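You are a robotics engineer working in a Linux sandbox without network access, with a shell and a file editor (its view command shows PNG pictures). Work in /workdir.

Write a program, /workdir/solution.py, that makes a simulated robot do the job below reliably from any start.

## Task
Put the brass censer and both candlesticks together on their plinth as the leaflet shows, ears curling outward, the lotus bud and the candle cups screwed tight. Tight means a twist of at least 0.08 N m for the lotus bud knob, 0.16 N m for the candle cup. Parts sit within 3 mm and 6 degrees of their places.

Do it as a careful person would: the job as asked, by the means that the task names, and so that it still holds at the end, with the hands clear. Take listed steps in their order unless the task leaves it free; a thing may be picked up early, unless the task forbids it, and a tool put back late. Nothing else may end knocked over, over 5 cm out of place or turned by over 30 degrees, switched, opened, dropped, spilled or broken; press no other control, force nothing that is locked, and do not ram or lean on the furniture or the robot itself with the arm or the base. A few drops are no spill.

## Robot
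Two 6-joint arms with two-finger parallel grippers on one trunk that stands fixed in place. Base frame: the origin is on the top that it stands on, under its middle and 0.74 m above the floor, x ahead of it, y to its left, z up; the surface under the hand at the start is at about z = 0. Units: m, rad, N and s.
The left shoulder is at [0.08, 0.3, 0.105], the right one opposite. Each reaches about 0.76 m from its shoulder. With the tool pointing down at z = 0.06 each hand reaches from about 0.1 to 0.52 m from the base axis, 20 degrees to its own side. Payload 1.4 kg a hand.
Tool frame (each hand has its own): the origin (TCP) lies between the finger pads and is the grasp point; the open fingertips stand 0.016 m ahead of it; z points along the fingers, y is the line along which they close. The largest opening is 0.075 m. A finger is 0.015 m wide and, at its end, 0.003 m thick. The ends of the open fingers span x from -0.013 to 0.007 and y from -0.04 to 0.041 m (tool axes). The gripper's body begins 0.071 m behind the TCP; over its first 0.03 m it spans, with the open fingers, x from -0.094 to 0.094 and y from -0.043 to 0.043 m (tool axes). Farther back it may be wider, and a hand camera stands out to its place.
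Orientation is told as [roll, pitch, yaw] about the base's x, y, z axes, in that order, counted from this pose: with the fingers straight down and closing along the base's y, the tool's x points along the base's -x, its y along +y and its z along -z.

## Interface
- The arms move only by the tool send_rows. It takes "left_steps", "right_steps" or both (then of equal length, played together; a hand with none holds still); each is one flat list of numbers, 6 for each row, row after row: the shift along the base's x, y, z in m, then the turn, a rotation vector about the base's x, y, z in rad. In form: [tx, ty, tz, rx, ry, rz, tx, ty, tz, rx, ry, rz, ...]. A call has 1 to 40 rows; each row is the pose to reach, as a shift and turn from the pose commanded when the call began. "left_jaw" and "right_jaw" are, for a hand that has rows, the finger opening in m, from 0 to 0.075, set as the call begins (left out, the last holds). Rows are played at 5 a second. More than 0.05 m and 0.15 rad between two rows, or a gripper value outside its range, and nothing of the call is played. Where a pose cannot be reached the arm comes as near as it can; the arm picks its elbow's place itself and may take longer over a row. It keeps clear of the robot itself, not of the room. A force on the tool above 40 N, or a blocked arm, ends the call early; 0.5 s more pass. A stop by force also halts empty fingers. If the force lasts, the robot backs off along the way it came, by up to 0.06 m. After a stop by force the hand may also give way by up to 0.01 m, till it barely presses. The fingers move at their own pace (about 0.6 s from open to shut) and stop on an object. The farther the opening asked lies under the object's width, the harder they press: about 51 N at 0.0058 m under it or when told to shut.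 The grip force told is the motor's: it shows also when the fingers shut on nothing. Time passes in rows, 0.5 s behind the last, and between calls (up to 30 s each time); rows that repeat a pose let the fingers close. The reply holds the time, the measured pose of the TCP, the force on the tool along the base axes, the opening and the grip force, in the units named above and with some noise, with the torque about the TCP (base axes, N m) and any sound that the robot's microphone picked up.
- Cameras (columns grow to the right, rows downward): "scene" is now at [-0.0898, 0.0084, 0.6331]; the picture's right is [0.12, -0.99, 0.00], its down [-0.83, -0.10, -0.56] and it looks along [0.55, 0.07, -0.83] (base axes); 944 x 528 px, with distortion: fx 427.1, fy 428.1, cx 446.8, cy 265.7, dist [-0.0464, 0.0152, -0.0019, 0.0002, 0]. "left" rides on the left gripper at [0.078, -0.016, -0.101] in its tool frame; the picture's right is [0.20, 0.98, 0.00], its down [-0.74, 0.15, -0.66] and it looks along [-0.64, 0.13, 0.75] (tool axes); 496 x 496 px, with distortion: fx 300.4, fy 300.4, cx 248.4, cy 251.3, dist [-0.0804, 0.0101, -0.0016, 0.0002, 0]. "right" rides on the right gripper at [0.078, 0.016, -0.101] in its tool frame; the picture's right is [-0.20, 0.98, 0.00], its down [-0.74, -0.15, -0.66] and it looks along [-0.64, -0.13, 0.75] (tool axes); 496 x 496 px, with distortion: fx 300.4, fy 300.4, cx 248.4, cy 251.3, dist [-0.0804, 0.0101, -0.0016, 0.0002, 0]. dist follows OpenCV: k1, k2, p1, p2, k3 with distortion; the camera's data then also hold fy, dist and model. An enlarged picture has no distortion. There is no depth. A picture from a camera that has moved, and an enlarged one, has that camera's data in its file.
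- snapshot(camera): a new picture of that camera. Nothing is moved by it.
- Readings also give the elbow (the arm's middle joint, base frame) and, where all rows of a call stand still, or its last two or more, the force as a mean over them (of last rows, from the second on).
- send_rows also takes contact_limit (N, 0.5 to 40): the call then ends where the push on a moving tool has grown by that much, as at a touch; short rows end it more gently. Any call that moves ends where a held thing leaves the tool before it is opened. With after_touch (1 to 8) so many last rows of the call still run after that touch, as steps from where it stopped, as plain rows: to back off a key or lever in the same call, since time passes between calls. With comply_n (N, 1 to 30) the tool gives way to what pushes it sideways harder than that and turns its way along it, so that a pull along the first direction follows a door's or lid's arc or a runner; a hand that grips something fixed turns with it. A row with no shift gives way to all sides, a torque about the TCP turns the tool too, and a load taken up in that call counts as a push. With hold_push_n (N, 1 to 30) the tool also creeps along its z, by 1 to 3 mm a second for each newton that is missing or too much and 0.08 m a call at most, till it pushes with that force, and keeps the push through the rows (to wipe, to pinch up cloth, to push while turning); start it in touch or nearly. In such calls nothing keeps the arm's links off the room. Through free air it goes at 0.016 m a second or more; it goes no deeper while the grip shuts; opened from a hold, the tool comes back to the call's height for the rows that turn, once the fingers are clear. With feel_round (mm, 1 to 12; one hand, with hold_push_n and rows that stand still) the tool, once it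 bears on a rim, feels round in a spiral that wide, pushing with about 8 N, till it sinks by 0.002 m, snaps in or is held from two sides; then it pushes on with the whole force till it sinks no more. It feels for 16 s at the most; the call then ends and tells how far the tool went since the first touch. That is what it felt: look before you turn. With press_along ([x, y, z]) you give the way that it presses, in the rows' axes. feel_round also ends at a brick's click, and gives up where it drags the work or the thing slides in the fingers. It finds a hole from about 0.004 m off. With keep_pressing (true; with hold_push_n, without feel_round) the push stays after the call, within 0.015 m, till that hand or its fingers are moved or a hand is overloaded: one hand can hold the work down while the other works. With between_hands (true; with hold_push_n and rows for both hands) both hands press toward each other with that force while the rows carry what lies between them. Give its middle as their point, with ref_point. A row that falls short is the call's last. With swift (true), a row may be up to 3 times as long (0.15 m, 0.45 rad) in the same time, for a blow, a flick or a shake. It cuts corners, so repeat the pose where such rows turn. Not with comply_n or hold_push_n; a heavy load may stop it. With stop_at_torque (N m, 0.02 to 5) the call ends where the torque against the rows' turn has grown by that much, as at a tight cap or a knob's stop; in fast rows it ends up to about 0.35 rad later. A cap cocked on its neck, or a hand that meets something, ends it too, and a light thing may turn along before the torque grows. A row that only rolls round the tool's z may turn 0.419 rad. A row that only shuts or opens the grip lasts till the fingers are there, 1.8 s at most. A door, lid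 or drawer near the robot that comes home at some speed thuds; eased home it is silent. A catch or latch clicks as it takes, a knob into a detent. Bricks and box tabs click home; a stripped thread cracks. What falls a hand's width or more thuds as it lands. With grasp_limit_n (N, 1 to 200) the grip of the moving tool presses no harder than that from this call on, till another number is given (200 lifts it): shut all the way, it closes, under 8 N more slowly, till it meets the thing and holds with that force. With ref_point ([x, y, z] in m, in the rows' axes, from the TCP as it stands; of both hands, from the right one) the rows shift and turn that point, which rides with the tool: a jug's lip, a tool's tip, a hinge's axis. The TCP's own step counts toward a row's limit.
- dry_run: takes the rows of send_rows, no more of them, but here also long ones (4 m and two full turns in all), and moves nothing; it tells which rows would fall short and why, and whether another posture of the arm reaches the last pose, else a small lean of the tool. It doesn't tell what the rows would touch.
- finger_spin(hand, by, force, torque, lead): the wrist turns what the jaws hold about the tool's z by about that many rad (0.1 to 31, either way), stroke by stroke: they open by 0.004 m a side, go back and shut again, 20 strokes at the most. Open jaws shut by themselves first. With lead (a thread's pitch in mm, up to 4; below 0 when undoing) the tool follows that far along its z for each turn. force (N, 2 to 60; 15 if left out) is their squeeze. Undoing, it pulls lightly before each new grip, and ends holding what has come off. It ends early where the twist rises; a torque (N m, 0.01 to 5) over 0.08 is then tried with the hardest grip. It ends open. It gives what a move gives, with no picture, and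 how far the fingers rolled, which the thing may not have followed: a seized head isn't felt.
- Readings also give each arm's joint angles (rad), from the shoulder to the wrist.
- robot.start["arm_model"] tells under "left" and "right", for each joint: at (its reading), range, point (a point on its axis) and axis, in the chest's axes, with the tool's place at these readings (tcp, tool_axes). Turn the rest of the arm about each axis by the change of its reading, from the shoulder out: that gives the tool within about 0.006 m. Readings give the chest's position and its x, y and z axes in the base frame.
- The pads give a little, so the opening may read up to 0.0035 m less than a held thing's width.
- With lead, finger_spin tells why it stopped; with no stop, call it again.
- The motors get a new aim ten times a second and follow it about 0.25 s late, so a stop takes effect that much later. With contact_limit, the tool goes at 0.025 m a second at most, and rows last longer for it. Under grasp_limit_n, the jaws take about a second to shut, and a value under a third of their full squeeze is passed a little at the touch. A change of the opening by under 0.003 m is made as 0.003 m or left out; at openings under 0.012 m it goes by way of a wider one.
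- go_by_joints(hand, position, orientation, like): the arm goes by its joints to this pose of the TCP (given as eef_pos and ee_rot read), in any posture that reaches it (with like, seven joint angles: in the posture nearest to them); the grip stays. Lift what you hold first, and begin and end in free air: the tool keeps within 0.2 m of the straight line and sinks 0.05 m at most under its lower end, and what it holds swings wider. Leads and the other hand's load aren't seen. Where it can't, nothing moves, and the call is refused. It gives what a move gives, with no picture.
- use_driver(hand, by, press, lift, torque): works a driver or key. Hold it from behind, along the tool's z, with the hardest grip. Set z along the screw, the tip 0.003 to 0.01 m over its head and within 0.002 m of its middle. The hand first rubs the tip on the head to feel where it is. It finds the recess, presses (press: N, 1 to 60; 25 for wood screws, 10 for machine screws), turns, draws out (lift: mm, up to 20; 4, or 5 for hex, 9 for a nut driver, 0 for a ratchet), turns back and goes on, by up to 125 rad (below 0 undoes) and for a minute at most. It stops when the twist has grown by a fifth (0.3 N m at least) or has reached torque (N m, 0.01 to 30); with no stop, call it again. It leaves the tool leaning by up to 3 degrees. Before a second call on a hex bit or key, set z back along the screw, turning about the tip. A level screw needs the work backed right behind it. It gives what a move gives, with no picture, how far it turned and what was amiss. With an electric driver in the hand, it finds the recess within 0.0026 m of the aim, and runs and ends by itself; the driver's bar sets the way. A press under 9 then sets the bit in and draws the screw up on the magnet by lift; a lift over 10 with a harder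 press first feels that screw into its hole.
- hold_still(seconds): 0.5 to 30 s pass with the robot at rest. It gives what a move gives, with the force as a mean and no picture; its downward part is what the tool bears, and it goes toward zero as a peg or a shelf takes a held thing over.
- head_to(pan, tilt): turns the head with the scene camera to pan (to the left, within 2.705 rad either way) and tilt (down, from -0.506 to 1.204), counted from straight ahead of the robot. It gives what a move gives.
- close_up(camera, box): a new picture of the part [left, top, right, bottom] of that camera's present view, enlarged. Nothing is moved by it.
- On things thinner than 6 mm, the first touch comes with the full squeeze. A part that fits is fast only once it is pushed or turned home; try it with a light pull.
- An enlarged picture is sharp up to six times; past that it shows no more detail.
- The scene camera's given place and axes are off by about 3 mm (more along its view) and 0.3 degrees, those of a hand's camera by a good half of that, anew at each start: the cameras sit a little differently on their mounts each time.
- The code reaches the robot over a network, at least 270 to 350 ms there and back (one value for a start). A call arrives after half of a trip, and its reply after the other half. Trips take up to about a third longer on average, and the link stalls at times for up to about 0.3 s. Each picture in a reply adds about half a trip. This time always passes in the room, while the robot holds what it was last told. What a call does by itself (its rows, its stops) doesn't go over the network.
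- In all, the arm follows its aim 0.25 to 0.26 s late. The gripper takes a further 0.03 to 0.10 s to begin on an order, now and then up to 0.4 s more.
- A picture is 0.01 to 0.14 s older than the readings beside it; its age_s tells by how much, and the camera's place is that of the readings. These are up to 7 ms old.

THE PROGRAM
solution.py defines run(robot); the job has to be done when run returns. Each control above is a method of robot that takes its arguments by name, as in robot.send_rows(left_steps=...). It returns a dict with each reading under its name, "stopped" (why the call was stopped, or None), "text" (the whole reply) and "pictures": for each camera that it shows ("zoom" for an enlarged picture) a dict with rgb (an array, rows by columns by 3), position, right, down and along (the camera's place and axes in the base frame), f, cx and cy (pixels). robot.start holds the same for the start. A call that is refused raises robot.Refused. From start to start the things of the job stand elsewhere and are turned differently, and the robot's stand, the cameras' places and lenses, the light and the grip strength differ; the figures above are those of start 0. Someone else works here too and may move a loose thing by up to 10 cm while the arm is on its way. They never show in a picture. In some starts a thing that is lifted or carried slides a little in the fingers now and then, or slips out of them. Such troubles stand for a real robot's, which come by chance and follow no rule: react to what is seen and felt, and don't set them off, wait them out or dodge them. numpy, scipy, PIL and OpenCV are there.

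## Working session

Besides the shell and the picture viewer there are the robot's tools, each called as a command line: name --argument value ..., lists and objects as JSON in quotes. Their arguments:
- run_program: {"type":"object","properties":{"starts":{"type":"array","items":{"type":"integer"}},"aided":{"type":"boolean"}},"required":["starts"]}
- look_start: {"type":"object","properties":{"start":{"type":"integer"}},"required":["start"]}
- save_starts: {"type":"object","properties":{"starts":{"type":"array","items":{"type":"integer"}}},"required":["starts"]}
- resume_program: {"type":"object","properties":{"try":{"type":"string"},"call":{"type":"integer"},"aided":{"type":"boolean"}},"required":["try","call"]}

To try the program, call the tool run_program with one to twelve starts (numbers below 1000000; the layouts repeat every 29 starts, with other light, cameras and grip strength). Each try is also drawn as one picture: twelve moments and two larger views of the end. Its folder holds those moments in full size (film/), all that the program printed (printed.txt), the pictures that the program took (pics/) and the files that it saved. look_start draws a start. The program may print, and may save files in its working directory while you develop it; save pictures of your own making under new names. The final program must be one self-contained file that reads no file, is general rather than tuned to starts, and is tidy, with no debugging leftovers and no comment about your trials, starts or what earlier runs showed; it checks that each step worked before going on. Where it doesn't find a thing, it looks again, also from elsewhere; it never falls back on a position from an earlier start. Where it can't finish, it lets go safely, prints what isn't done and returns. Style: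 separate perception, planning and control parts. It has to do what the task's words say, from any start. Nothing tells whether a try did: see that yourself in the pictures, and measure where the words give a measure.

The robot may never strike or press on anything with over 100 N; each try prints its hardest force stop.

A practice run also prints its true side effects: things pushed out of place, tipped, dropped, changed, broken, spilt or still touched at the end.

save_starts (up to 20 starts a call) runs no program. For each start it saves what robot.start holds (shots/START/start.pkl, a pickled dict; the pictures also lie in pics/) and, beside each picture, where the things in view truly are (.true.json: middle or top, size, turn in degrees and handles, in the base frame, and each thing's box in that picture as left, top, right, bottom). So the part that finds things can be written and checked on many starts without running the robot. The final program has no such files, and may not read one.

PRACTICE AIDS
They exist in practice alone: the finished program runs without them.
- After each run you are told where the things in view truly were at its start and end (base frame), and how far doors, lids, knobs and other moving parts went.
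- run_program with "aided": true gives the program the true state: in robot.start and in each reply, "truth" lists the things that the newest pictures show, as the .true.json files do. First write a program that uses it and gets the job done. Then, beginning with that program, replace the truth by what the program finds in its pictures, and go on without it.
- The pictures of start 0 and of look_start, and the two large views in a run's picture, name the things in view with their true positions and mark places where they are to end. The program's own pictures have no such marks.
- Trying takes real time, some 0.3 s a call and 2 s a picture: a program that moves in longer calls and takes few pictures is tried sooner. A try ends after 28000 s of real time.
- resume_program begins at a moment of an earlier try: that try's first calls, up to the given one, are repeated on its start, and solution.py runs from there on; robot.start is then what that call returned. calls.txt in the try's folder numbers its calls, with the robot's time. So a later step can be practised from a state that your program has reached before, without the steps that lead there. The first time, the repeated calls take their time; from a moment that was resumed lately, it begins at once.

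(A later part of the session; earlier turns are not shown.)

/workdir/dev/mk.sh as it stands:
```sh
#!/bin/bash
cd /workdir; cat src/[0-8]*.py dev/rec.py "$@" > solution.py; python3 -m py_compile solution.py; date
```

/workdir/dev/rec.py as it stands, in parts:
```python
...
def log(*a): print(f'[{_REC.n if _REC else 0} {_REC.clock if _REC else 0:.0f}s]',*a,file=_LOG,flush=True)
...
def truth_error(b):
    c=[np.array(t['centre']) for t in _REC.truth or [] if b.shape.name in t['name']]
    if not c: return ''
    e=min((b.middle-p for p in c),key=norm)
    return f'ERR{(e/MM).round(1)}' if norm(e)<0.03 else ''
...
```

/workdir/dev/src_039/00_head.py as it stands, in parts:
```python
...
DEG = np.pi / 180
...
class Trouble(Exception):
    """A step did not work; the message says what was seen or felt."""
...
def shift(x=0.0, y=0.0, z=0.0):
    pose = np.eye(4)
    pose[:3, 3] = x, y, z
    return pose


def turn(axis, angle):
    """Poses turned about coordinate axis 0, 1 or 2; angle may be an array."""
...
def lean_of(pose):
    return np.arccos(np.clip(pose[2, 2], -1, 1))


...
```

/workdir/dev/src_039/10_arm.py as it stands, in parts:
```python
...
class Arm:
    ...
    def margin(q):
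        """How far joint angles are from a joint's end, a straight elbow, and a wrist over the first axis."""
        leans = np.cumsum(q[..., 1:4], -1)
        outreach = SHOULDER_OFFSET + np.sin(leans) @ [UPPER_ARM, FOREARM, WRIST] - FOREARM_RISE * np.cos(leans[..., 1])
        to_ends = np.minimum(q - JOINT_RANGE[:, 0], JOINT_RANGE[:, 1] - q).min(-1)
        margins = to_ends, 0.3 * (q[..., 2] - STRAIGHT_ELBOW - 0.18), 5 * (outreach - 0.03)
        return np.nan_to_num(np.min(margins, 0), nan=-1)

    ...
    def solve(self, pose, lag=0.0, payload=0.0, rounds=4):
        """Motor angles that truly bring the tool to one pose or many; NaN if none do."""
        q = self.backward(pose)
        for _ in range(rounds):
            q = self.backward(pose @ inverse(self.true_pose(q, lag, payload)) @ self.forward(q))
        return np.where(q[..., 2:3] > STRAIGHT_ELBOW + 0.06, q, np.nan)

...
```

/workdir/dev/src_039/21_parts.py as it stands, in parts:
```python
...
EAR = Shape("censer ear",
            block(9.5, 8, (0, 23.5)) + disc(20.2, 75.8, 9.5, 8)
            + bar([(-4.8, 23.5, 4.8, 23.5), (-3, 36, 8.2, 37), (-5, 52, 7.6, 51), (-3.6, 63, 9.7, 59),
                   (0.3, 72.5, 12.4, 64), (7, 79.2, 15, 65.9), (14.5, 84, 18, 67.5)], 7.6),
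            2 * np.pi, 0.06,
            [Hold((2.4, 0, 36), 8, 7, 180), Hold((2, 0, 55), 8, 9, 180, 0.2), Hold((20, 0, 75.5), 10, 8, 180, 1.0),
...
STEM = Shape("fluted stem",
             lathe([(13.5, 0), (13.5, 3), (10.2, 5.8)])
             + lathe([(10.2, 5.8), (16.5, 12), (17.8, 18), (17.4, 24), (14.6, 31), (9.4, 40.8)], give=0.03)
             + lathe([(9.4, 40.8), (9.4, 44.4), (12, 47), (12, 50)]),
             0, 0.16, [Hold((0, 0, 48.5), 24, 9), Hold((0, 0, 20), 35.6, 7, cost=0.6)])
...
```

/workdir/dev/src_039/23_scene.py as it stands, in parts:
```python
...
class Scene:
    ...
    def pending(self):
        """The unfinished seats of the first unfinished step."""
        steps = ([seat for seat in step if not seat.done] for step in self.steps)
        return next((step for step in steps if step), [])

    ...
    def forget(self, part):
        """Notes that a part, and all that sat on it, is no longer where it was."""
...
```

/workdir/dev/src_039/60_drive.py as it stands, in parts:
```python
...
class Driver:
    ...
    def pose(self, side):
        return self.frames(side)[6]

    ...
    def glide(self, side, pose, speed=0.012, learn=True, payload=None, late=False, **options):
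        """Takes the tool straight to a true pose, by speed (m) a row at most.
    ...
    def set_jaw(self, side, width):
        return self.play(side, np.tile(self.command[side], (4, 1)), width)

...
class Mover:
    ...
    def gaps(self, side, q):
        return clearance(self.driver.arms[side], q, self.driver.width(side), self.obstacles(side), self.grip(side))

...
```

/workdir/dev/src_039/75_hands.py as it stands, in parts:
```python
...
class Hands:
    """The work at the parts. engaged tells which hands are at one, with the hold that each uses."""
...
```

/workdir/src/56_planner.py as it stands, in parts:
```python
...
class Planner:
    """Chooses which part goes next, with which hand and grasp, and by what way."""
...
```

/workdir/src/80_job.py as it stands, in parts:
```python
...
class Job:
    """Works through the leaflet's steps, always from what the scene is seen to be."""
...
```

```bash
cd /workdir && grep -l "restore(" dev/*.py; cat dev/tolid.py; tail -n 12 runs/031_start83/solution.py | cut -c1-220; ls runs | tail -30 | tr '\n' ' '; sed -n '/^class Driver/,/def view_of/p' src/60_drive.py
```

```text
dev/carve.py
dev/drop_test.py
dev/plan_ck.py
dev/rec.py
dev/replay.py
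dev/s2.py
dev/s3.py
Job.TRIES_FOR_A_STEP=12
_advance=Job.advance
def _adv(s,seats):
    if seats[0].shape is KNOB: raise SystemExit
    return _advance(s,seats)
Job.advance=_adv
_run=run
def run(robot):
    try: _run(robot)
    except SystemExit: print('lid done')
def run(robot):
    def shots():
        robot.close_up(camera='scene',box=[205,161,345,301])
        robot.close_up(camera='left',box=[150,110,350,310])
        robot.close_up(camera='right',box=[140,120,360,340])
    shots()
    for w in (0.02,0.013,0.0):
        r=robot.send_rows(right_steps=[0.0]*24,right_jaw=w); print(w,r['right_width'],r['right_eef_pos'],r['left_eef_pos'])
    shots()
035_start134 035_start135 035_start139 035_start143 036_start150 036_start151 036_start153 036_start156 036_start159 036_start161 036_start164 036_start167 036_start170 036_start173 037_start159 038_start159 038_start188 038_start217 039_start174 039_start175 039_start177 039_start178 039_start181 039_start183 039_start184 039_start186 039_start187 039_start189 039_start194 039_start246 class Driver:
    """Keeps the robot's readings and commands, moves its hands, and takes its pictures.

    A hand's payload is what its motors' aims are set to bear along its load axis, in kg; a negative one presses down.
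    Its trim is added to the aims, and its correction to the calibrated pose; both are learnt on the spot.
    """

    BACKLASH = 0.0026
    FRICTION = np.array([3, 4, 4, 4, 3, 3]) * 1e-3
    FRESH_DOUBT, DRIFT = spread(1.1, 1.1, 1.1, 0.2, 0.2, 0.2), spread(0.4, 0.4, 0.4, 0.06, 0.06, 0.06)

    def __init__(self, robot):
        self.robot = robot
        self.rig = Rig(robot.start)
        self.arms = self.rig.arms
        self.readings = robot.start
        self.q = {side: self.read_angles(side) for side in SIDES}
        self.command = dict(self.q)
        self.lag = dict.fromkeys(SIDES, 0.0)
        self.payload = dict.fromkeys(SIDES, 0.0)
        self.load_point = {side: np.zeros(3) for side in SIDES}
        self.load_axis, self.trim, self.trim_doubt, self.correction, self.doubt = {}, {}, {}, {}, {}
        for side in SIDES:
            self.start_afresh(side)
        self.lenses = dict(robot.start["pictures"])

    def start_afresh(self, side):
        self.load_axis[side], self.trim[side], self.trim_doubt[side] = UP, np.zeros(6), 1.0
        self.correction[side], self.doubt[side] = np.eye(4), self.FRESH_DOUBT

    def adopt(self, views):
        """Corrects the hands' poses by their cameras' fitted ones."""
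        for view in views:
            if view.camera != "scene":
                calibrated = self.rig.camera_pose(view, self.payload[view.camera])
                self.correction[view.camera] = view.pose @ inverse(calibrated)
                self.doubt[view.camera] = view.doubt

    def read_angles(self, side):
        spin = Rotation.from_euler("xyz", self.readings[side + "_ee_rot"]).as_matrix()
        return self.arms[side].angles_at(make_pose(spin, self.readings[side + "_eef_pos"]) @ FINGERS_DOWN,
                                         np.delete(self.readings[side + "_joint angles"], 2))

    def frames(self, side):
        """Where the arm's joints and its tool truly are."""
        return self.correction[side] @ self.arms[side].true_frames(self.q[side], self.lag[side], self.payload[side])

    def pose(self, side):
        return self.frames(side)[6]

    def width(self, side):
        return self.readings[side + "_width"]

    def call(self, name, passed=None, **arguments):
        try:
            reply = getattr(self.robot, name)(**arguments)
        except self.robot.Refused as refusal:
            raise Trouble(f"the robot refused {name}: {refusal}") from refusal
        if "left_eef_pos" in reply:
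            self.readings = reply
            for side in SIDES:
                self.note_angles(side, self.read_angles(side), (passed or {}).get(side, []))
        return reply

    def note_angles(self, side, q, passed=()):
        """Keeps new motor angles, and follows the first joint through its backlash."""
        turns = [angle for angle in passed if abs(angle - q[0]) > 0.02]
        for step in np.diff([self.q[side][0], *turns, q[0]]):
            self.lag[side] = float(np.clip(self.lag[side] - step / self.BACKLASH, -1, 1))
        self.q[side] = q

    def play(self, side, path, jaw=None, **options):
        """Plays rows of motor aims. Returns why they were stopped, if they were."""
        arm, corners = self.arms[side], np.r_[[self.command[side]], path]
        lengths, angles = step_sizes(arm.forward(corners))
        counts = np.maximum(lengths / 0.044, angles / 0.138).astype(int) + 1
        path = np.concatenate([np.linspace(a, b, n + 1)[1:] for a, b, n in zip(corners, corners[1:], counts)])
        if jaw is not None:
            options[side + "_jaw"] = float(jaw)
        for rows in np.array_split(path, range(40, len(path), 40)):
            origin = arm.forward(self.command[side])
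            options[side + "_steps"] = np.ravel([difference(pose, origin) for pose in arm.forward(rows)]).tolist()
            reply = self.call("send_rows", {side: rows[:, 0]}, **options)
            self.command[side] = rows[-1]
            stopped = reply["stopped"] or ("out of reach" if "out of reach" in reply["text"] else None)
            if stopped:
                self.relax(side)
                return stopped
        return None

    def relax(self, side):
        """Sets the robot's command, and the one kept here, to where the arm is."""
        self.payload[side], self.trim[side] = max(self.payload[side], 0.0), np.zeros(6)
        limits = JOINT_RANGE + [0.01, -0.01]
        self.command[side] = np.clip(self.q[side] + self.bearing(side, self.q[side]), *limits.T)
        pose = self.arms[side].forward(self.command[side])
        angles = Rotation.from_matrix((pose @ FINGERS_DOWN)[:3, :3]).as_euler("xyz")
        with contextlib.suppress(Trouble):
            self.call("go_by_joints", hand=side, position=pose[:3, 3].tolist(), orientation=angles.tolist(),
                      like=np.insert(self.command[side], 2, 0).tolist())

    def bearing(self, side, q, payload=None):
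        """The lead of the motors' aims that bears a payload."""
        force = np.multiply.outer(self.payload[side] if payload is None else payload, GRAVITY * self.load_axis[side])
        return self.arms[side].lead(q, self.load_point[side], force)

    def swing(self, side, waypoints, speed=0.035, jaw=None):
        """Takes the arm along a polyline of joint angles, easing in and out."""
        corners = np.r_[[self.q[side]], np.reshape(waypoints, (-1, 6))]
        dense = np.concatenate([np.linspace(a, b, 12, endpoint=False) for a, b in zip(corners, corners[1:])]
                               + [corners[-1:]])
        lengths, angles = step_sizes(self.arms[side].forward(dense))
        cost = np.r_[0, np.cumsum(np.maximum(lengths / speed, angles / 0.125) + 1e-9)]
        ramp = 0.35 * np.arange(1.0, np.ceil(cost[-1]) + 3)
        pace = np.minimum(1, np.minimum(ramp, ramp[::-1]))
        q = np.array([np.interp(np.cumsum(pace) / pace.sum() * cost[-1], cost, column) for column in dense.T]).T
        self.start_afresh(side)
        return self.play(side, q + self.bearing(side, q), jaw)

    def trace(self, side, poses, payloads=None, learn=False, **options):
        """Takes the tool through true poses, making up for load, friction and backlash.

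        With learn, the miss at the end goes into a running mean that trims later moves.
        """
        arm = self.arms[side]
        payloads = np.broadcast_to(self.payload[side] if payloads is None else payloads, len(poses))
        last, *q = arm.solve(inverse(self.correction[side]) @ np.r_[[self.pose(side)], poses], 0.0,
                             np.r_[self.payload[side], payloads])
        if (arm.margin(np.array(q)) < -0.03).any():
            raise Trouble(f"the {side} arm cannot follow its way")
        senses = [np.zeros(6)]
        for angles in q:
            moved = np.clip(np.nan_to_num(angles - last) / 0.002, -1, 1)
            senses.append(np.clip(senses[-1] + 2 * moved * (abs(moved) > 0.4), -1, 1))
            last = np.where(abs(moved) <= 0.4, last, angles)
        senses, q = np.array(senses[1:]), np.array(q)
        q[:, 0] += arm.errors[48] * (senses[:, 0] - self.lag[side] * (1 - abs(senses[:, 0])))
        self.trim_doubt[side] += 0.06 + 5 * abs(payloads[-1] - self.payload[side])
        self.payload[side] = float(payloads[-1])
        distance = norm(poses[-1, :3, 3] - self.pose(side)[:3, 3])
        self.doubt[side] = self.doubt[side] + self.DRIFT * min(1, 0.3 + 30 * distance)
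        stopped = self.play(side, q + self.bearing(side, q, payloads) + self.trim[side] + senses * self.FRICTION,
                            **options)
        if learn and not stopped:
            self.trim_doubt[side] /= 1 + self.trim_doubt[side]
            self.trim[side] = self.trim[side] + self.trim_doubt[side] * (q[-1] - self.q[side])
        return stopped

    def glide(self, side, pose, speed=0.012, learn=True, payload=None, late=False, **options):
        """Takes the tool straight to a true pose, by speed (m) a row at most.

        A new payload is taken up in the first rows, or with late in the last ones.
        """
        poses, old = line_between(self.pose(side), pose, speed), self.payload[side]
        ramp = (len(poses) - 2, len(poses)) if late else (0, min(3, len(poses)))
        payloads = np.interp(np.arange(len(poses)) + 1, ramp, (old, old if payload is None else payload))
        return self.trace(side, poses, payloads, learn, **options)

    def can_reach(self, side, poses):
        """Whether the robot itself finds that it can take the tool through true poses."""
        arm = self.arms[side]
        q = arm.solve(np.array(poses))
        if (arm.margin(q) < 0).any():
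            return False
        rows = [difference(pose, arm.forward(self.command[side])) for pose in arm.forward(q + self.bearing(side, q))]
        return "fall short" not in self.call("dry_run", **{side + "_steps": np.ravel(rows).tolist()})["text"]

    def set_jaw(self, side, width):
        return self.play(side, np.tile(self.command[side], (4, 1)), width)

    def turn_head(self, pan, tilt):
        self.call("head_to", pan=float(pan), tilt=float(tilt))
        return self.snapshot("scene")

    def snapshot(self, camera):
        self.lenses[camera] = self.call("snapshot", camera=camera)["pictures"][camera]
        return self.view_of(self.lenses[camera], camera)

    def view_of(self, picture, camera):
```

```bash
cd /workdir && cat > dev/drop.py <<'E'
Job.TRIES_FOR_A_STEP=12
_advance=Job.advance
def _adv(s,seats):
    if seats[0].shape is STEM: raise SystemExit
    return _advance(s,seats)
Job.advance=_adv
_DROPS=[]
_take=Hands.take
def _take_drop(s,move):
    if move.part.shape is EAR and lean_of(move.part.pose)>30*DEG: _DROPS.append(0)
    _take(s,move)
    g=s.scene.grip
    if g and g.part.shape is EAR and len(s.scene.pending())==1 and not _DROPS:
        _DROPS.append(1); here=s.driver.pose(g.side); arm=s.driver.arms[g.side]
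        T=np.array([shift(*(0.03*turn(2,a)[:2,0]))@here for a in np.arange(8)*np.pi/4]); q=arm.solve(T)
        ok=(arm.margin(q)>0.05)&(s.mover.gaps(g.side,np.nan_to_num(q))>0.006)
        if ok.any(): s.glide(g.side,T[np.flatnonzero(ok)[0]],0.008)
        log('TEST DROP',ok)
        s.driver.set_jaw(g.side,0.04); s.driver.set_jaw(g.side,0.04); s.scene.forget(g.part); s.driver.payload[g.side]=0.0
        raise Trouble('test drop')
Hands.take=_take_drop
_nm=Planner.next_move
def _nm_once(s,parts,seats):
    m=_nm(s,parts,seats)
    for p in parts:
        if p.shape is EAR and lean_of(p.pose)>30*DEG:
            log('TEST PLAN',bool(m),p.pose[2].round(4),truth_error(p))
            if not getattr(p,'looked',0): p.looked=1; return None
    return m
Planner.next_move=_nm_once
_unsunk=unsunk
def unsunk(body,eye,grounds):
    a=truth_error(body); body.pose=_unsunk(body,eye,grounds); log('TEST UNSUNK',body.shape.name,a,truth_error(body)); return body.pose
_run=run
def run(robot):
    try: _run(robot)
    except SystemExit: print('ears done')
E
dev/mk.sh dev/drop.py
```

```text
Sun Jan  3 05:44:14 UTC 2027
```

run_program --starts '[174,119,121,124]' --aided true

```text
start 174: the program ran to its end; ended at 1457 s after 919 calls; force stops 0; side effects: none; picture: runs/040_start174/film.png
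truly, at the start (base frame, m): altar plinth middle [0.258, -0.02, 0.013], turned -12.0 degrees; censer stand middle [0.333, 0.228, 0.028], turned -26.0 degrees; censer bowl middle [0.136, 0.492, 0.038], turned 87.0 degrees; censer ear middle [0.241, -0.176, 0.048], turned -89.0 degrees; censer ear middle [0.286, -0.176, 0.048], turned -89.0 degrees; censer lid middle [0.286, -0.295, 0.022], turned 179.0 degrees; candlestick foot middle [0.364, 0.338, 0.074], turned -110.0 degrees; fluted stem middle [0.266, 0.534, 0.025], turned 1.0 degrees; drip pan middle [0.442, 0.466, 0.008], turned 101.0 degrees; candlestick foot middle [0.422, 0.123, 0.074], turned 23.0 degrees; drip pan middle [0.424, -0.419, 0.008], turned 66.0 degrees; plain neck middle [0.47, -0.305, 0.019], turned 178.0 degrees; lotus bud knob middle [0.526, -0.255, 0.013], turned 107.0 degrees; candle cup middle [0.182, 0.21, 0.017], turned 177.0 degrees; candle cup middle [0.419, -0.195, 0.017], turned -109.0 degrees; ear block middle [0.264, -0.166, 0.013], turned -89.0 degrees
truly, at the end (base frame, m): altar plinth middle [0.258, -0.02, 0.013], turned -12.0 degrees; censer stand middle [0.259, -0.019, 0.048], turned -12.0 degrees; censer bowl middle [0.259, -0.019, 0.103], turned -14.0 degrees; censer ear middle [0.323, -0.035, 0.139], turned -14.0 degrees; censer ear middle [0.194, -0.003, 0.139], turned 166.0 degrees; censer lid middle [0.259, -0.02, 0.155], turned 76.0 degrees; candlestick foot middle [0.129, 0.007, 0.094], turned 151.0 degrees; drip pan middle [0.442, 0.466, 0.008], turned 101.0 degrees; candlestick foot middle [0.387, -0.047, 0.094], turned -3.0 degrees; plain neck middle [0.47, -0.305, 0.019], turned 178.0 degrees; lotus bud knob middle [0.259, -0.02, 0.188], turned 125.0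 degrees; candle cup middle [0.182, 0.21, 0.017], turned 177.0 degrees; candle cup middle [0.419, -0.195, 0.017], turned -109.0 degrees; ear block middle [0.262, -0.164, 0.013], turned -89.0 degrees; altar set leaflet middle [0.617, 0.095, 0.133], turned -90.0 degrees
Setback: the candlestick foot does not go into its seat.
Setback: test drop.
Setback: no hand can get at the censer ear.
Setback: the censer ear slid in the fingers.
Setback: the censer ear slid in the fingers.
ears done

start 119: the program ran to its end; ended at 1177 s after 668 calls; force stops 0; side effects: none; picture: runs/040_start119/film.png
truly, at the start (base frame, m): altar plinth middle [0.307, -0.052, 0.013], turned -89.0 degrees; censer stand middle [0.421, 0.016, 0.028], turned 98.0 degrees; censer bowl middle [0.39, 0.205, 0.038], turned 179.0 degrees; censer ear middle [0.266, -0.326, 0.048], turned -64.0 degrees; censer ear middle [0.306, -0.306, 0.048], turned -64.0 degrees; candlestick foot middle [0.149, 0.037, 0.074], turned 52.0 degrees; drip pan middle [0.332, 0.342, 0.008], turned -180.0 degrees; plain neck middle [0.22, 0.193, 0.019], turned 117.0 degrees; candlestick foot middle [0.434, -0.144, 0.074], turned -107.0 degrees; fluted stem middle [0.147, -0.132, 0.025], turned -84.0 degrees; drip pan middle [0.39, -0.327, 0.008], turned -92.0 degrees; plain neck middle [0.471, -0.48, 0.019], turned -150.0 degrees; lotus bud knob middle [0.158, -0.313, 0.013], turned -56.0 degrees; candle cup middle [0.333, 0.426, 0.017], turned 115.0 degrees; candle cup middle [0.54, -0.27, 0.017], turned -4.0 degrees; ear block middle [0.281, -0.307, 0.013], turned -64.0 degrees
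truly, at the end (base frame, m): altar plinth middle [0.307, -0.052, 0.013], turned -89.0 degrees; censer stand middle [0.306, -0.053, 0.048], turned 91.0 degrees; censer bowl middle [0.306, -0.052, 0.103], turned 92.0 degrees; censer ear middle [0.304, 0.014, 0.139], turned 92.0 degrees; censer ear middle [0.308, -0.118, 0.139], turned -88.0 degrees; censer lid middle [0.306, -0.053, 0.155], turned 142.0 degrees; candlestick foot middle [0.303, 0.079, 0.094], turned -125.0 degrees; fluted stem middle [0.211, 0.431, 0.025], turned -165.0 degrees; plain neck middle [0.22, 0.193, 0.019], turned 117.0 degrees; candlestick foot middle [0.309, -0.184, 0.094], turned 106.0 degrees; fluted stem middle [0.147, -0.132, 0.025], turned -84.0 degrees; drip pan middle [0.39, -0.327, 0.008], turned -92.0 degrees; plain neck middle [0.471, -0.48, 0.019], turned -150.0 degrees; lotus bud knob middle [0.306, -0.053, 0.188], turned 174.0 degrees; candle cup middle [0.333, 0.426, 0.017], turned 115.0 degrees; candle cup middle [0.54, -0.27, 0.017], turned -4.0 degrees
Setback: test drop.
Setback: no hand can get at the censer ear.
ears done

start 121: the program ran to its end; ended at 1433 s after 867 calls; force stops 0; side effects: none; picture: runs/040_start121/film.png
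truly, at the start (base frame, m): altar plinth middle [0.275, -0.112, 0.013], turned -86.0 degrees; censer stand middle [0.415, -0.209, 0.028], turned 32.0 degrees; censer bowl middle [0.33, 0.378, 0.038], turned -65.0 degrees; censer ear middle [0.258, -0.369, 0.048], turned -74.0 degrees; censer ear middle [0.301, -0.356, 0.048], turned -74.0 degrees; censer lid middle [0.331, -0.689, 0.022], turned -137.0 degrees; candlestick foot middle [0.328, 0.132, 0.074], turned -121.0 degrees; fluted stem middle [0.052, 0.152, 0.025], turned 11.0 degrees; drip pan middle [0.499, 0.165, 0.008], turned -24.0 degrees; plain neck middle [0.372, -0.057, 0.019], turned 167.0 degrees; candlestick foot middle [0.123, -0.418, 0.074], turned 31.0 degrees; drip pan middle [0.545, -0.437, 0.008], turned -37.0 degrees; plain neck middle [0.157, -0.22, 0.019], turned -12.0 degrees; candle cup middle [0.451, 0.299, 0.017], turned 113.0 degrees; candle cup middle [0.407, -0.479, 0.017], turned -103.0 degrees; ear block middle [0.277, -0.353, 0.013], turned -74.0 degrees
truly, at the end (base frame, m): altar plinth middle [0.274, -0.112, 0.013], turned -86.0 degrees; censer stand middle [0.273, -0.113, 0.048], turned 94.0 degrees; censer bowl middle [0.273, -0.112, 0.103], turned -85.0 degrees; censer ear middle [0.267, -0.046, 0.139], turned 95.0 degrees; censer ear middle [0.278, -0.179, 0.139], turned -85.0 degrees; censer lid middle [0.274, -0.112, 0.155], turned -156.0 degrees; candlestick foot middle [0.266, 0.018, 0.094], turned 76.0 degrees; fluted stem middle [0.052, 0.152, 0.025], turned 11.0 degrees; drip pan middle [0.499, 0.165, 0.008], turned -24.0 degrees; plain neck middle [0.372, -0.057, 0.019], turned 167.0 degrees; candlestick foot middle [0.283, -0.244, 0.094], turned 108.0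 degrees; fluted stem middle [0.335, -0.542, 0.025], turned -161.0 degrees; drip pan middle [0.545, -0.437, 0.008], turned -37.0 degrees; plain neck middle [0.157, -0.22, 0.019], turned -12.0 degrees; lotus bud knob middle [0.274, -0.112, 0.188], turned 99.0 degrees; candle cup middle [0.407, -0.479, 0.017], turned -103.0 degrees
Setback: the censer stand is not where it was.
Setback: test drop.
Setback: no hand can get at the censer ear.
Setback: the censer ear slid in the fingers.
Setback: the censer ear slid in the fingers.
Setback: the censer ear slid in the fingers.
Setback: the censer ear slid in the fingers.
ears done

start 124: the program ran to its end; ended at 1161 s after 670 calls; force stops 0; side effects: none; picture: runs/040_start124/film.png
truly, at the start (base frame, m): altar plinth middle [0.221, -0.093, 0.013], turned -91.0 degrees; censer stand middle [0.338, -0.157, 0.028], turned -88.0 degrees; censer bowl middle [0.164, 0.176, 0.038], turned 28.0 degrees; censer ear middle [0.251, -0.388, 0.048], turned -103.0 degrees; censer ear middle [0.295, -0.399, 0.048], turned -103.0 degrees; censer lid middle [0.292, -0.484, 0.022], turned -28.0 degrees; candlestick foot middle [0.454, -0.085, 0.074], turned -123.0 degrees; fluted stem middle [0.27, 0.364, 0.025], turned 57.0 degrees; drip pan middle [0.502, 0.233, 0.008], turned 94.0 degrees; plain neck middle [0.537, 0.152, 0.019], turned -112.0 degrees; candlestick foot middle [0.356, -0.282, 0.074], turned -170.0 degrees; fluted stem middle [0.406, -0.622, 0.025], turned 138.0 degrees; drip pan middle [0.457, -0.28, 0.008], turned -85.0 degrees; plain neck middle [0.132, -0.481, 0.019], turned 170.0 degrees; lotus bud knob middle [0.47, -0.199, 0.012], turned -110.0 degrees; candle cup middle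 [0.365, 0.16, 0.017], turned -93.0 degrees
truly, at the end (base frame, m): altar plinth middle [0.22, -0.093, 0.013], turned -91.0 degrees; censer stand middle [0.219, -0.094, 0.048], turned -91.0 degrees; censer bowl middle [0.22, -0.093, 0.103], turned 89.0 degrees; censer ear middle [0.221, -0.027, 0.139], turned 89.0 degrees; censer ear middle [0.218, -0.16, 0.139], turned -91.0 degrees; censer lid middle [0.22, -0.093, 0.155], turned -35.0 degrees; candlestick foot middle [0.223, 0.038, 0.094], turned 55.0 degrees; fluted stem middle [0.27, 0.364, 0.025], turned 57.0 degrees; drip pan middle [0.502, 0.233, 0.008], turned 94.0 degrees; plain neck middle [0.537, 0.152, 0.019], turned -112.0 degrees; candlestick foot middle [0.218, -0.226, 0.094], turned -156.0 degrees; fluted stem middle [0.406, -0.622, 0.025], turned 138.0 degrees; drip pan middle [0.457, -0.28, 0.008], turned -85.0 degrees; plain neck middle [0.132, -0.481, 0.019], turned 170.0 degrees; lotus bud knob middle [0.22, -0.093, 0.188], turned 143.0 degrees; candle cup middle [0.365, 0.16, 0.017], turned -93.0 degrees
Setback: test drop.
Setback: no hand can get at the censer ear.
ears done
```

```bash
cd /workdir && for s in 174 121; do echo == $s; sed -n '/TEST DROP/,$p' runs/040_start$s/log.txt | grep -v "scan \|CHECKPOINT\|settle\| miss \|turn " | cut -c1-210 | head -75; done
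```

```text
== 174
[735 1162s] TEST DROP [False False False False  True  True False False]
[737 1166s] TROUBLE test drop
[742 1176s]   blob scene [ 0.165 -0.233  0.02 ] 0.043 None
[745 1181s]   blob scene [ 0.166 -0.23   0.02 ] 0.07 None
[746 1181s]   blob scene [ 0.431 -0.431  0.02 ] 0.052 None
[747 1181s]   blob scene [ 0.29  -0.162  0.02 ] 0.012 None
[748 1181s]   blob scene [ 0.245 -0.163  0.02 ] 0.013 None
[751 1187s]   blob scene [ 0.16  -0.231  0.02 ] 0.042 None
[752 1187s]    seat r ear [0.2 0.1 0. 0.3 0.2 0.5] 0.06 96:0.06 
[752 1187s]    seat r ear [ 0.3 -0.1 0.1 0.1 0.5 -0.2] 0.09 119:0.09 
[752 1187s]   lookout right 79.2 of 225.7 [ 0.25 -0.6   0.03]
[756 1198s]   blob scene [ 0.159 -0.232  0.02 ] 0.048 None
[757 1198s]   lookout left 72.4 of 118.5 [0.3  0.64 0.03]
[762 1212s]   lookout left 20.0 of 37.4 [0.16 0.74 0.03]
[765 1217s]   lookout left 4.8 of 19.1 [0.2  0.56 0.03]
[769 1227s]   lookout right 5.9 of 12.9 [ 0.19 -0.26  0.03]
[775 1242s] TEST UNSUNK censer ear ERR[ 0.8  0.  -1.9] ERR[-0.8  1.   1.6]
[775 1242s]   blob scene [ 0.16  -0.232  0.02 ] 0.041 ('censer ear', array([ 0.1488, -0.1967,  0.0076]), 0.77, 93)
[776 1242s] TEST PLAN True [ 0.1079 -0.9928 -0.0528  0.0076] ERR[-0.8  1.   1.6]
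[776 1242s]   watch right None
[777 1242s]    locate r ear [ 0.2 -0.3 -0.1 0.4 0.4 0.1] 0.81 180:0.81 ERR[-0.5  0.8  1.1]
[777 1242s] TROUBLE no hand can get at the censer ear
[783 1253s]    plinth linth [-1.2 1.3 -0. -0. -0. 0.5] 0.84 85:0.84,74:0.82,111:0.84 ERR[0.8 1.3 3.5]
[789 1263s] TEST PLAN True [ 0.1089 -0.9921 -0.0617  0.0074] ERR[-0.5  0.8  1.1]
[789 1263s] MOVE censer ear [ 0.149 -0.197  0.007] right 7 105 4.2 (True, array([ 0.311, -0.03 ,  0.095]))
[795 1272s]    locate r ear [ 1.1 0.5 -1.1 -1.6 0.6 -0.4] 0.78 138:0.74,156:0.82 ERR[0.2 1.2 1. ] cam[-1.9 -0.8 -0. ]
[795 1272s]    locate r ear [-1.7 0.1 -0. -0.6 0.7 4.7] 0.68 134:0.64,162:0.71 ERR[1.3 2.  1.4] cam[-1. 0. -0.6]
[795 1272s]    locate r ear [ 1.8 2.7 0.5 0.5 0.6 -2.7] 0.46 138:0.43,155:0.47 ERR[-0.6  2.5  1.1] cam[-0.9 0.4 -1. ]
[795 1272s]    locate r ear [ 2.3 -0.8 0.2 -0.1 -0. 2.3] 0.40 118:0.37,170:0.41 ERR[3.5 0.3 1.4] cam[-1.5 -0.2 -0.6]
[795 1272s]    locate r ear [-2.9 -3.1 -1. 0.8 0.4 -1.2] 0.37 139:0.36,135:0.38 ERR[-4.2 -2.8 -0.5] cam[-2.6 -1.5 -0. ]
[795 1272s]    locate r ear [ 3.6 -1.2 0.4 -0.9 -0.2 2.1] 0.35 110:0.31,147:0.37 ERR[ 4.7 -0.4  2.2] cam[-1.6 -0.2 -0.7]
[795 1272s]    locate r ear [-3.8 2.4 -0.2 0.3 0.6 -1.6] 0.29 120:0.22,148:0.35 ERR[-5.2  2.4  0.4] cam[-1.1 0.5 -0.9]
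[796 1272s] dry_run says None ['every row is in reach']
[800 1279s]   at grasp [ 0.7  2.1  3.3  0.6 -0.1 -0. ]
[801 1281s]   shut 0.0101 51.6
[802 1283s]   lifted [-2.  -1.9 -3.6 -0.4  0.2  0.1] 0.0101
[804 1283s]    grip r ear [-0. -1.9 0.8 0.5 -1.8 3.2] 0.66 65:0.54,39:0.87 ERR[-0.  -0.1  1.4] cam[-0.4 -0.6 -0.2]
[804 1283s]    grip r ear [ 0.2 -2. 0.5 0.3 -2.2 2.9] 0.64 66:0.52,39:0.83 ERR[-0.1 -0.4  1.4] cam[-0.4 -0.5 -0.2]
[804 1283s]    grip r ear [ 0.5 -2.2 4.4 0.2 0. 2.5] 0.56 71:0.57,46:0.54 ERR[ 0.  -0.7 -0.3] cam[ 0.1 -0.4 0.1]
[804 1283s]    grip r ear [-0.2 -2.6 -0.1 -2.5 1.3 2.9] 0.84 63:0.86,51:0.82 ERR[ 1.2 -0.1  0.1] cam[-0.3 -0.4 -0.5]
[804 1283s]    grip r ear [ 0.6 -1.3 0.5 2.2 -4.9 2.7] 0.59 75:0.49,41:0.78 ERR[-1.3 -0.6  2.6] cam[-0.3 -0.4 -0.3]
[804 1283s]    grip r ear [ 0.6 -0.2 2.1 0.9 -1.1 -2.1] 0.74 61:0.87,48:0.58 ERR[0.1 0.7 2.2] cam[ 0. -0.4 -0.1]
[804 1283s]    grip r ear [-1.5 -2.7 1.9 1. 4.3 4. ] 0.41 94:0.27,53:0.65 ERR[-4.1 -1.4  0.6] cam[-0.4 -0.8 -0.2]
[804 1283s]    grip r ear [-0.3 -2. -1. 4.1 0.2 3.3] 0.71 62:0.64,43:0.81 ERR[0.5 0.  1.7] cam[-0.4 -0.6 -0.4]
[804 1283s]    grip r ear [-1.2 0.6 1.7 -0.6 0.3 1.7] 0.58 72:0.55,41:0.65 ERR[-0.3 -1.1  0.1] cam[-0.1 0.4 -0. ]
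[804 1283s]    grip r ear [ 1. -4.9 -4.5 1.3 -1.4 2. ] 0.63 64:0.54,40:0.77 ERR[-1.3  0.5  5.8] cam[-0.7 -1.5 -0.4]
[804 1283s]    grip r ear [ 0.2 -0.6 -4.5 -2. -1. 3.4] 0.65 54:0.53,70:0.75 ERR[1.3 1.  1.8] cam[ 1.3 -0.5 0.6]
[804 1283s]    grip r ear [ 1. 0.4 -4.7 -1.3 2.4 1.1] 0.60 54:0.49,51:0.71 ERR[0.1 3.6 8.8] cam[ 0.5 -0. 0.2]
[804 1283s]    grip r ear [-1.7 0. -0.8 -0.7 3.7 1.6] 0.47 69:0.36,37:0.67 ERR[ 1.6 -5.  -1.3] cam[-0.4 -0. -0.2]
[804 1283s]    grip r ear [-0.4 2.8 -2.8 -0.9 2.1 1.7] 0.51 50:0.49,68:0.51 ERR[1.7 2.3 9.7] cam[-0.3 1.1 -0.3]
[804 1283s]    grip r ear [-1. 0.3 2.1 1.6 1.2 1.5] 0.66 58:0.59,36:0.78 ERR[-0.1  0.5  8.2] cam[-0.4 0.3 -0.2]
[804 1283s]    grip r ear [ 0.2 -2.7 -1.1 2.2 -0.5 1.7] 0.68 60:0.59,36:0.82 ERR[-1.1  1.2 10.4] cam[-0.7 -0.8 -0.4]
[804 1283s]    doubt [(27, 1.06, 0.02), (51, 1.05, 0.01)] True 4.2
[804 1283s] SLID [-0.0013 -0.0056] 0.0277 0.0034
[805 1287s] TROUBLE the censer ear slid in the fingers
[814 1299s]    plinth linth [-1.1 1.5 -0. -0. -0. 0.5] 0.83 89:0.85,70:0.81,112:0.83 ERR[0.9 1.5 3.5]
[820 1309s] TEST PLAN True [ 0.1337 -0.9899 -0.0463  0.0063] ERR[1.2 5.2 1. ]
[820 1309s] MOVE censer ear [ 0.15  -0.196  0.006] right 7 90 6.3 (True, array([ 0.311, -0.03 ,  0.095]))
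[824 1316s]   blob right [0.153 0.71  0.02 ] 0.023 None
[825 1316s]   blob right [ 0.241 -0.176  0.02 ] 0.014 None
[828 1322s]    locate r ear [-0.9 -5.1 -0.6 0.6 0.4 2.7] 0.66 117:0.79,174:0.57 ERR[ 2.2  0.9 -0.2] cam[-0.7 0.4 0.3]
[828 1322s]    locate r ear [ 1.8 -3.3 -0.6 0.2 1. 2.1] 0.43 93:0.45,189:0.41 ERR[4.6 2.3 0.1] cam[-0.2 1.5 0.2]
[828 1322s]    locate r ear [ 2.8 -2.8 -0.5 2.2 -1. -3.1] 0.73 117:0.70,170:0.75 ERR[ 1.9  1.4 -0.6] cam[-0.9 0.6 0.4]
[828 1322s]    locate r ear [ 4.5 -5. -0.3 -0.5 -0.2 0.2] 0.36 82:0.42,191:0.33 ERR[5.9 0.2 1.1] cam[-1.5 -0.2 0.2]
[828 1322s]    locate r ear [ 0. -1.7 -0.5 2.8 -0.5 -2.1] 0.39 130:0.41,151:0.38 ERR[-0.1  2.6 -1.1] cam[-0.4 0.9 -0.1]
[828 1322s]    locate r ear [ 2.9 -5.1 0.5 -2. -0.5 2.2] 0.24 82:0.41,182:0.16 ERR[5.8 0.2 3. ] cam[ 0.1 0.5 -0.1]
[828 1322s]    locate r ear [-3.7 -1.8 -0.3 1.4 0.6 -0.4] 0.29 126:0.24,145:0.32 ERR[-2.7  3.2 -0.4] cam[0.5 0.3 0.3]
[829 1322s] dry_run says None ['every row is in reach']
[834 1331s]   at grasp [ 0.7  0.4  4.1 -0.1 -0.2 -0.2]
[835 1333s]   shut 0.0091 51.2
[836 1335s]   lifted [-1.3 -1.3 -4.8 -0.   0.1 -0.1] 0.0091
[838 1335s]    grip r ear [ 1. -2.3 1.1 -1.3 0.7 -0.1] 0.84 23:0.88,161:0.83 ERR[1.2 0.5 0.3] cam[ 0.4 -1.2 0.9]
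[838 1335s] SLID [-0.0007 -0.0038] 0.0273 0.0027
[839 1339s] TROUBLE the censer ear slid in the fingers
[848 1353s]    plinth linth [-1.1 1.5 -0. -0. -0. 0.5] 0.83 86:0.85,70:0.81,112:0.83 ERR[0.9 1.5 3.5]
== 121
[641 1109s] TEST DROP [ True  True  True  True  True  True  True  True]
[643 1113s] TROUBLE test drop
[648 1120s]   blob scene [ 0.384 -0.341  0.02 ] 0.036 None
[649 1120s]   blob scene [ 0.291 -0.34   0.02 ] 0.017 None
[652 1125s]   blob scene [ 0.364 -0.322  0.02 ] 0.035 None
[655 1130s] TEST UNSUNK censer ear ERR[ 0.8 -2.6 -1.7] ERR[-1.  -1.5  0.5]
[655 1130s]   blob scene [ 0.386 -0.335  0.02 ] 0.038 ('censer ear', array([ 0.3583, -0.3222,  0.0056]), 0.74, 91)
[655 1130s] TEST PLAN True [ 0.0724 -0.9971 -0.0253  0.0056] ERR[-1.  -1.5  0.5]
[655 1130s]   watch right [-0.11 -0.12  0.1 ]
[658 1138s]    locate r ear [-0.7 -0.2 -1.1 0.4 -2.1 0.3] 0.78 164:0.75,165:0.81 ERR[-1.5 -1.5  0.5] cam[-0.5 1. -0.3]
[658 1138s]    locate r ear [-1.7 -1.9 -0.1 -0.7 -1.2 3.1] 0.50 164:0.56,170:0.44 ERR[-1.  -1.6  1.4] cam[-0.2 0.3 -0.2]
[658 1138s]    locate r ear [ 0.7 0.4 -0.4 1.4 -1. -3.2] 0.71 161:0.58,175:0.84 ERR[-1.5 -3.2  0.2] cam[-0.7 0.8 -0.7]
[658 1138s]    locate r ear [ 3. -0.1 -0.6 0.1 -2.2 0.7] 0.39 173:0.40,176:0.39 ERR[ 2.4 -1.3  0.9] cam[-0.8 1.1 -0.3]
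[658 1138s]    locate r ear [-2. -0.7 0.2 -0.4 0.6 -2.4] 0.48 152:0.39,182:0.55 ERR[-3.7 -3.9  0.3] cam[-0.5 0.2 -0.9]
[658 1138s]    locate r ear [ 4.9 0.2 0.3 0. -2. 0.5] 0.31 186:0.32,179:0.30 ERR[ 4.2 -1.2  1.5] cam[-0.3 0.6 -0.2]
[658 1138s]    locate r ear [-5.3 -1.9 0.2 -0.7 0.2 -1.5] 0.42 153:0.37,176:0.47 ERR[-6.6 -4.6  0.7] cam[-0. -0.4 -0.6]
[658 1138s] TROUBLE no hand can get at the censer ear
[664 1146s]    plinth linth [ 6. -1.1 -0. 0. 0. -0.1] 0.89 90:0.88,72:0.89,120:0.89 ERR[ 0.  -1.1  3.5]
[670 1156s] TEST PLAN True [ 0.0529 -0.9986  0.0058  0.0046] ERR[-1.5 -1.5  0.5]
[670 1156s] MOVE censer ear [ 0.358 -0.322  0.005] right 3 82 3.3 (True, array([ 0.279, -0.166,  0.095]))
[676 1164s]    locate r ear [ 2. -0. -0.2 -1.6 2.2 -1. ] 0.78 154:0.81,163:0.75 ERR[ 0.  -2.2 -0.3] cam[-0.9 -0.4 -0.3]
[676 1164s]    locate r ear [ 0.5 -1.1 -0.3 -0.1 -0.2 1.9] 0.54 155:0.57,169:0.51 ERR[ 0.  -1.6  0.4] cam[-1.3 -0.3 -0.6]
[676 1164s]    locate r ear [-0.2 0.9 -0.2 -0.9 0.3 -2.5] 0.51 154:0.54,153:0.47 ERR[-2.6 -2.3  0.4] cam[-1.2 -0.5 -0.7]
[676 1164s]    locate r ear [ 3.2 0.2 -0.2 -0.1 0. 1.1] 0.40 162:0.42,169:0.38 ERR[ 2.4 -0.8  0.4] cam[-1.4 -0.2 -0.6]
[676 1164s]    locate r ear [-1.6 -1.3 -0.4 0.6 1.1 -1.5] 0.40 142:0.44,155:0.37 ERR[-3.6 -3.9 -0.8] cam[-0.7 -0.6 -0.2]
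[676 1164s]    locate r ear [ 4.5 0.1 0.1 -0.3 -0.3 1.6] 0.39 167:0.40,156:0.37 ERR[ 4.  -0.7  1. ] cam[-1.4 -0.6 -0.5]
[676 1164s]    locate r ear [-3.2 -2.2 -0.5 0.6 1.6 -2. ] 0.37 141:0.43,146:0.32 ERR[-5.1 -5.2 -1.3] cam[-0.5 -0.7 0. ]
[677 1164s] dry_run says None ['every row is in reach']
[682 1173s]   at grasp [ 2.8 -0.4  5.5 -0.1 -0.9 -0.1]
[683 1175s]   shut 0.0126 56.8
[684 1177s]   lifted [-1.7 -0.1 -5.3 -0.1  0.9 -0.1] 0.0126
[686 1177s]    grip r ear [ 1. 0.5 -0.1 -0.8 0.7 -0.5] 0.76 102:0.79,99:0.74 ERR[-0.1 -1.4 -0.1] cam[ 0.4 -0. -0.2]
[686 1177s] SLID [-0.0039  0.0011] 0.0254 0.0039
[687 1181s] TROUBLE the censer ear slid in the fingers
[696 1192s]    plinth linth [ 6.1 -1.2 -0. 0. 0. -0.1] 0.89 87:0.88,73:0.89,120:0.89 ERR[ 0.1 -1.2  3.5]
[702 1202s] TEST PLAN True [ 0.0924 -0.9955 -0.0209  0.0044] ERR[ 5.  -2.2 -0.3]
[702 1202s] MOVE censer ear [ 0.36  -0.322  0.004] right 7 90 7.8 (True, array([ 0.279, -0.166,  0.095]))
[708 1210s]    locate r ear [-2.4 0.5 -1.2 -0.2 0. -1.6] 0.80 140:0.79,160:0.80 ERR[ 1.9 -2.6 -1.5] cam[-1.3 -0.2 -0.2]
[708 1210s]    locate r ear [-1.4 -2.6 -0.3 1. 2.2 1.9] 0.56 143:0.57,163:0.55 ERR[ 4.7 -3.6 -2.3] cam[-0.9 -0.4 -0.4]
[708 1210s]    locate r ear [-2.8 1.5 -0.5 -0.3 1.5 -3.4] 0.49 137:0.51,152:0.49 ERR[ 0.8 -2.9 -1.6] cam[-0.9 -0.3 -0.8]
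[708 1210s]    locate r ear [-0. -0.3 -0. 0.2 0.6 0.5] 0.41 145:0.41,167:0.40 ERR[ 5.3 -2.2 -0.7] cam[-1. -0.7 -0.5]
[708 1210s]    locate r ear [-5.1 -0.9 -0.7 0.4 2. -2. ] 0.40 128:0.41,142:0.39 ERR[-0.7 -4.4 -2.6] cam[-0.8 -0.2 -0.5]
[708 1210s]    locate r ear [ 1.7 -0.7 0.2 0.2 0.6 1. ] 0.37 152:0.35,144:0.40 ERR[ 7.3 -2.4 -0.5] cam[-1.1 -0.6 -0.6]
[708 1210s]    locate r ear [-6.4 -2.2 -0.8 0.4 2.5 -2.2] 0.38 128:0.41,150:0.36 ERR[-1.9 -6.  -3. ] cam[-0.7 -0.2 -0.4]
[709 1210s] dry_run says None ['every row is in reach']
[713 1218s]   at grasp [ 0.6  0.3  3.1 -0.  -0.3 -0. ]
[714 1220s]   shut 0.0105 56.4
[715 1222s]   lifted [-1.3  0.5 -4.2  0.1  0.4 -0.1] 0.0105
[717 1222s]    grip r ear [ 0.7 -1.7 1.2 -2.5 1.6 3. ] 0.62 52:0.58,49:0.67 ERR[-0.1 -5.1 -1.6] cam[-0.2 0.3 -0.3]
[717 1222s]    grip r ear [ 0.7 -1.7 1.3 -2.1 2.5 2.6] 0.61 58:0.57,44:0.65 ERR[-0.2 -5.3 -2.2] cam[-0.3 0.2 -0.4]
[717 1222s]    grip r ear [ 1.1 -2.5 3.3 -0.9 5.6 2.6] 0.55 60:0.46,46:0.66 ERR[ 0.  -6.1 -7.7] cam[-0.8 0.6 -1. ]
[717 1222s]    grip r ear [ 0.1 -2.5 1.8 -4. 6.2 3.5] 0.67 44:0.68,51:0.65 ERR[-0.3 -4.8 -4.8] cam[-0.5 0.1 -0.5]
[717 1222s]    grip r ear [ 1.5 -1. 0.6 2.3 1.8 3.3] 0.67 36:0.69,55:0.65 ERR[ 0.6 -4.9 -2.9] cam[-0.2 0.4 -0.3]
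[717 1222s]    grip r ear [ 2.2 -0.3 -0.5 -1.2 -0.4 -0.1] 0.78 51:0.76,74:0.79 ERR[ 2.4 -3.3 -3.1] cam[-0.2 0.1 -0.4]
[717 1222s]    grip r ear [-0.4 -2.8 2. -3.3 3.9 1.9] 0.34 88:0.31,73:0.39 ERR[-4.1 -8.9 -1.1] cam[-0.7 -0.7 -0.3]
[717 1222s]    grip r ear [-0.8 0.2 -2.8 -2.6 2.3 1.9] 0.56 30:0.69,62:0.49 ERR[ 19.7 -13.6  -6.4] cam[-1. -0.1 -1. ]
[717 1222s]    grip r ear [-1.5 -0. 0.7 -0.3 1.6 0.1] 0.39 34:0.37,50:0.41 ERR[ 21.7 -16.6 -10.9] cam[-0.7 0.1 -0.8]
[717 1222s]    grip r ear [-1.4 0.3 -2.2 1.9 1.5 -0.9] 0.42 31:0.49,60:0.39 ERR[ 17.3 -14.1  -6.8] cam[-0.5 0.1 -0.5]
[717 1222s]    grip r ear [-1.3 -0.2 -3.7 0.4 2.1 0.7] 0.49 23:0.50,37:0.48 ERR[ 14.6 -11.8  -3.7] cam[-0.8 -0.4 -0.6]
[717 1222s]    grip r ear [-0.7 0.4 0.6 -3.8 1.5 4.6] 0.57 29:0.56,57:0.57  cam[-1. -0.2 -1. ]
[717 1222s]    grip r ear [-0.7 -0.8 2.4 -5.2 -0.3 1. ] 0.35 19:0.29,62:0.38 ERR[ 17.3 -15.5 -11.5] cam[0.4 0.2 0.3]
[717 1222s]    grip r ear [-1.1 0. -0.8 2.1 -0.4 2.9] 0.52 16:0.48,63:0.53 ERR[ 24.2 -14.1  -6.4] cam[-0.8 -0.3 -0.7]
[717 1222s]    grip r ear [-2.5 -0.1 0. -4. 2.6 1.8] 0.51 37:0.67,55:0.40 ERR[ 12.5 -11.6  -9.1] cam[-0.2 0.7 -0.4]
[717 1222s]    grip r ear [-3.4 0.2 -1.7 -2.8 3.1 2.3] 0.61 31:0.76,56:0.53 ERR[ 9.4 -9.4 -5.7] cam[-0.3 0.5 -0.4]
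[717 1222s]    doubt [(22, 1.16, 0.07), (47, 1.22, 0.0)] True 6.1
[719 1222s]    grip r ear [ 0. -0. 0. -0.3 0.4 0.1] 0.78 48:0.79,72:0.77 ERR[ 2.4 -3.3 -3.2] cam[ 0. -0. -0.1]
[719 1222s] SLID [-0.0006 -0.0021] 0.0277 0.0034
[720 1227s] TROUBLE the censer ear slid in the fingers
[729 1238s]    plinth linth [ 6. -1.1 -0. 0. 0. -0.1] 0.89 90:0.88,73:0.89,121:0.89 ERR[-0.  -1.1  3.5]
[735 1248s] TEST PLAN True [ 0.0951 -0.9953 -0.0203  0.0032] ERR[ 1.9 -4.6 -1.5]
[735 1248s] MOVE censer ear [ 0.357 -0.322  0.003] right 7 90 12.3 (True, array([ 0.279, -0.166,  0.095]))
[741 1256s]    locate r ear [ 2.5 -0.3 0.4 0.7 1.7 1.7] 0.52 135:0.53,161:0.51 ERR[ 5.1 -3.9 -2.5] cam[-0.6 -0.3 -0.5]
[741 1256s]    locate r ear [ 3.1 1.5 0.2 -0.1 0.4 1.2] 0.41 143:0.40,169:0.41 ERR[ 5.6 -2.4 -1.5] cam[-1.1 -0.3 -0.6]
[741 1256s]    locate r ear [ 0.4 1.6 -0.7 -2.1 0.7 -0.7] 0.74 135:0.79,157:0.69 ERR[ 2.1 -3.4 -1.8] cam[-1.1 -0.3 -0.3]
[741 1256s]    locate r ear [ 4.8 1.9 0.4 -0. -0. 1.3] 0.38 144:0.37,168:0.38 ERR[ 7.5 -2.1 -1. ] cam[-1.1 -0.6 -0.6]
```

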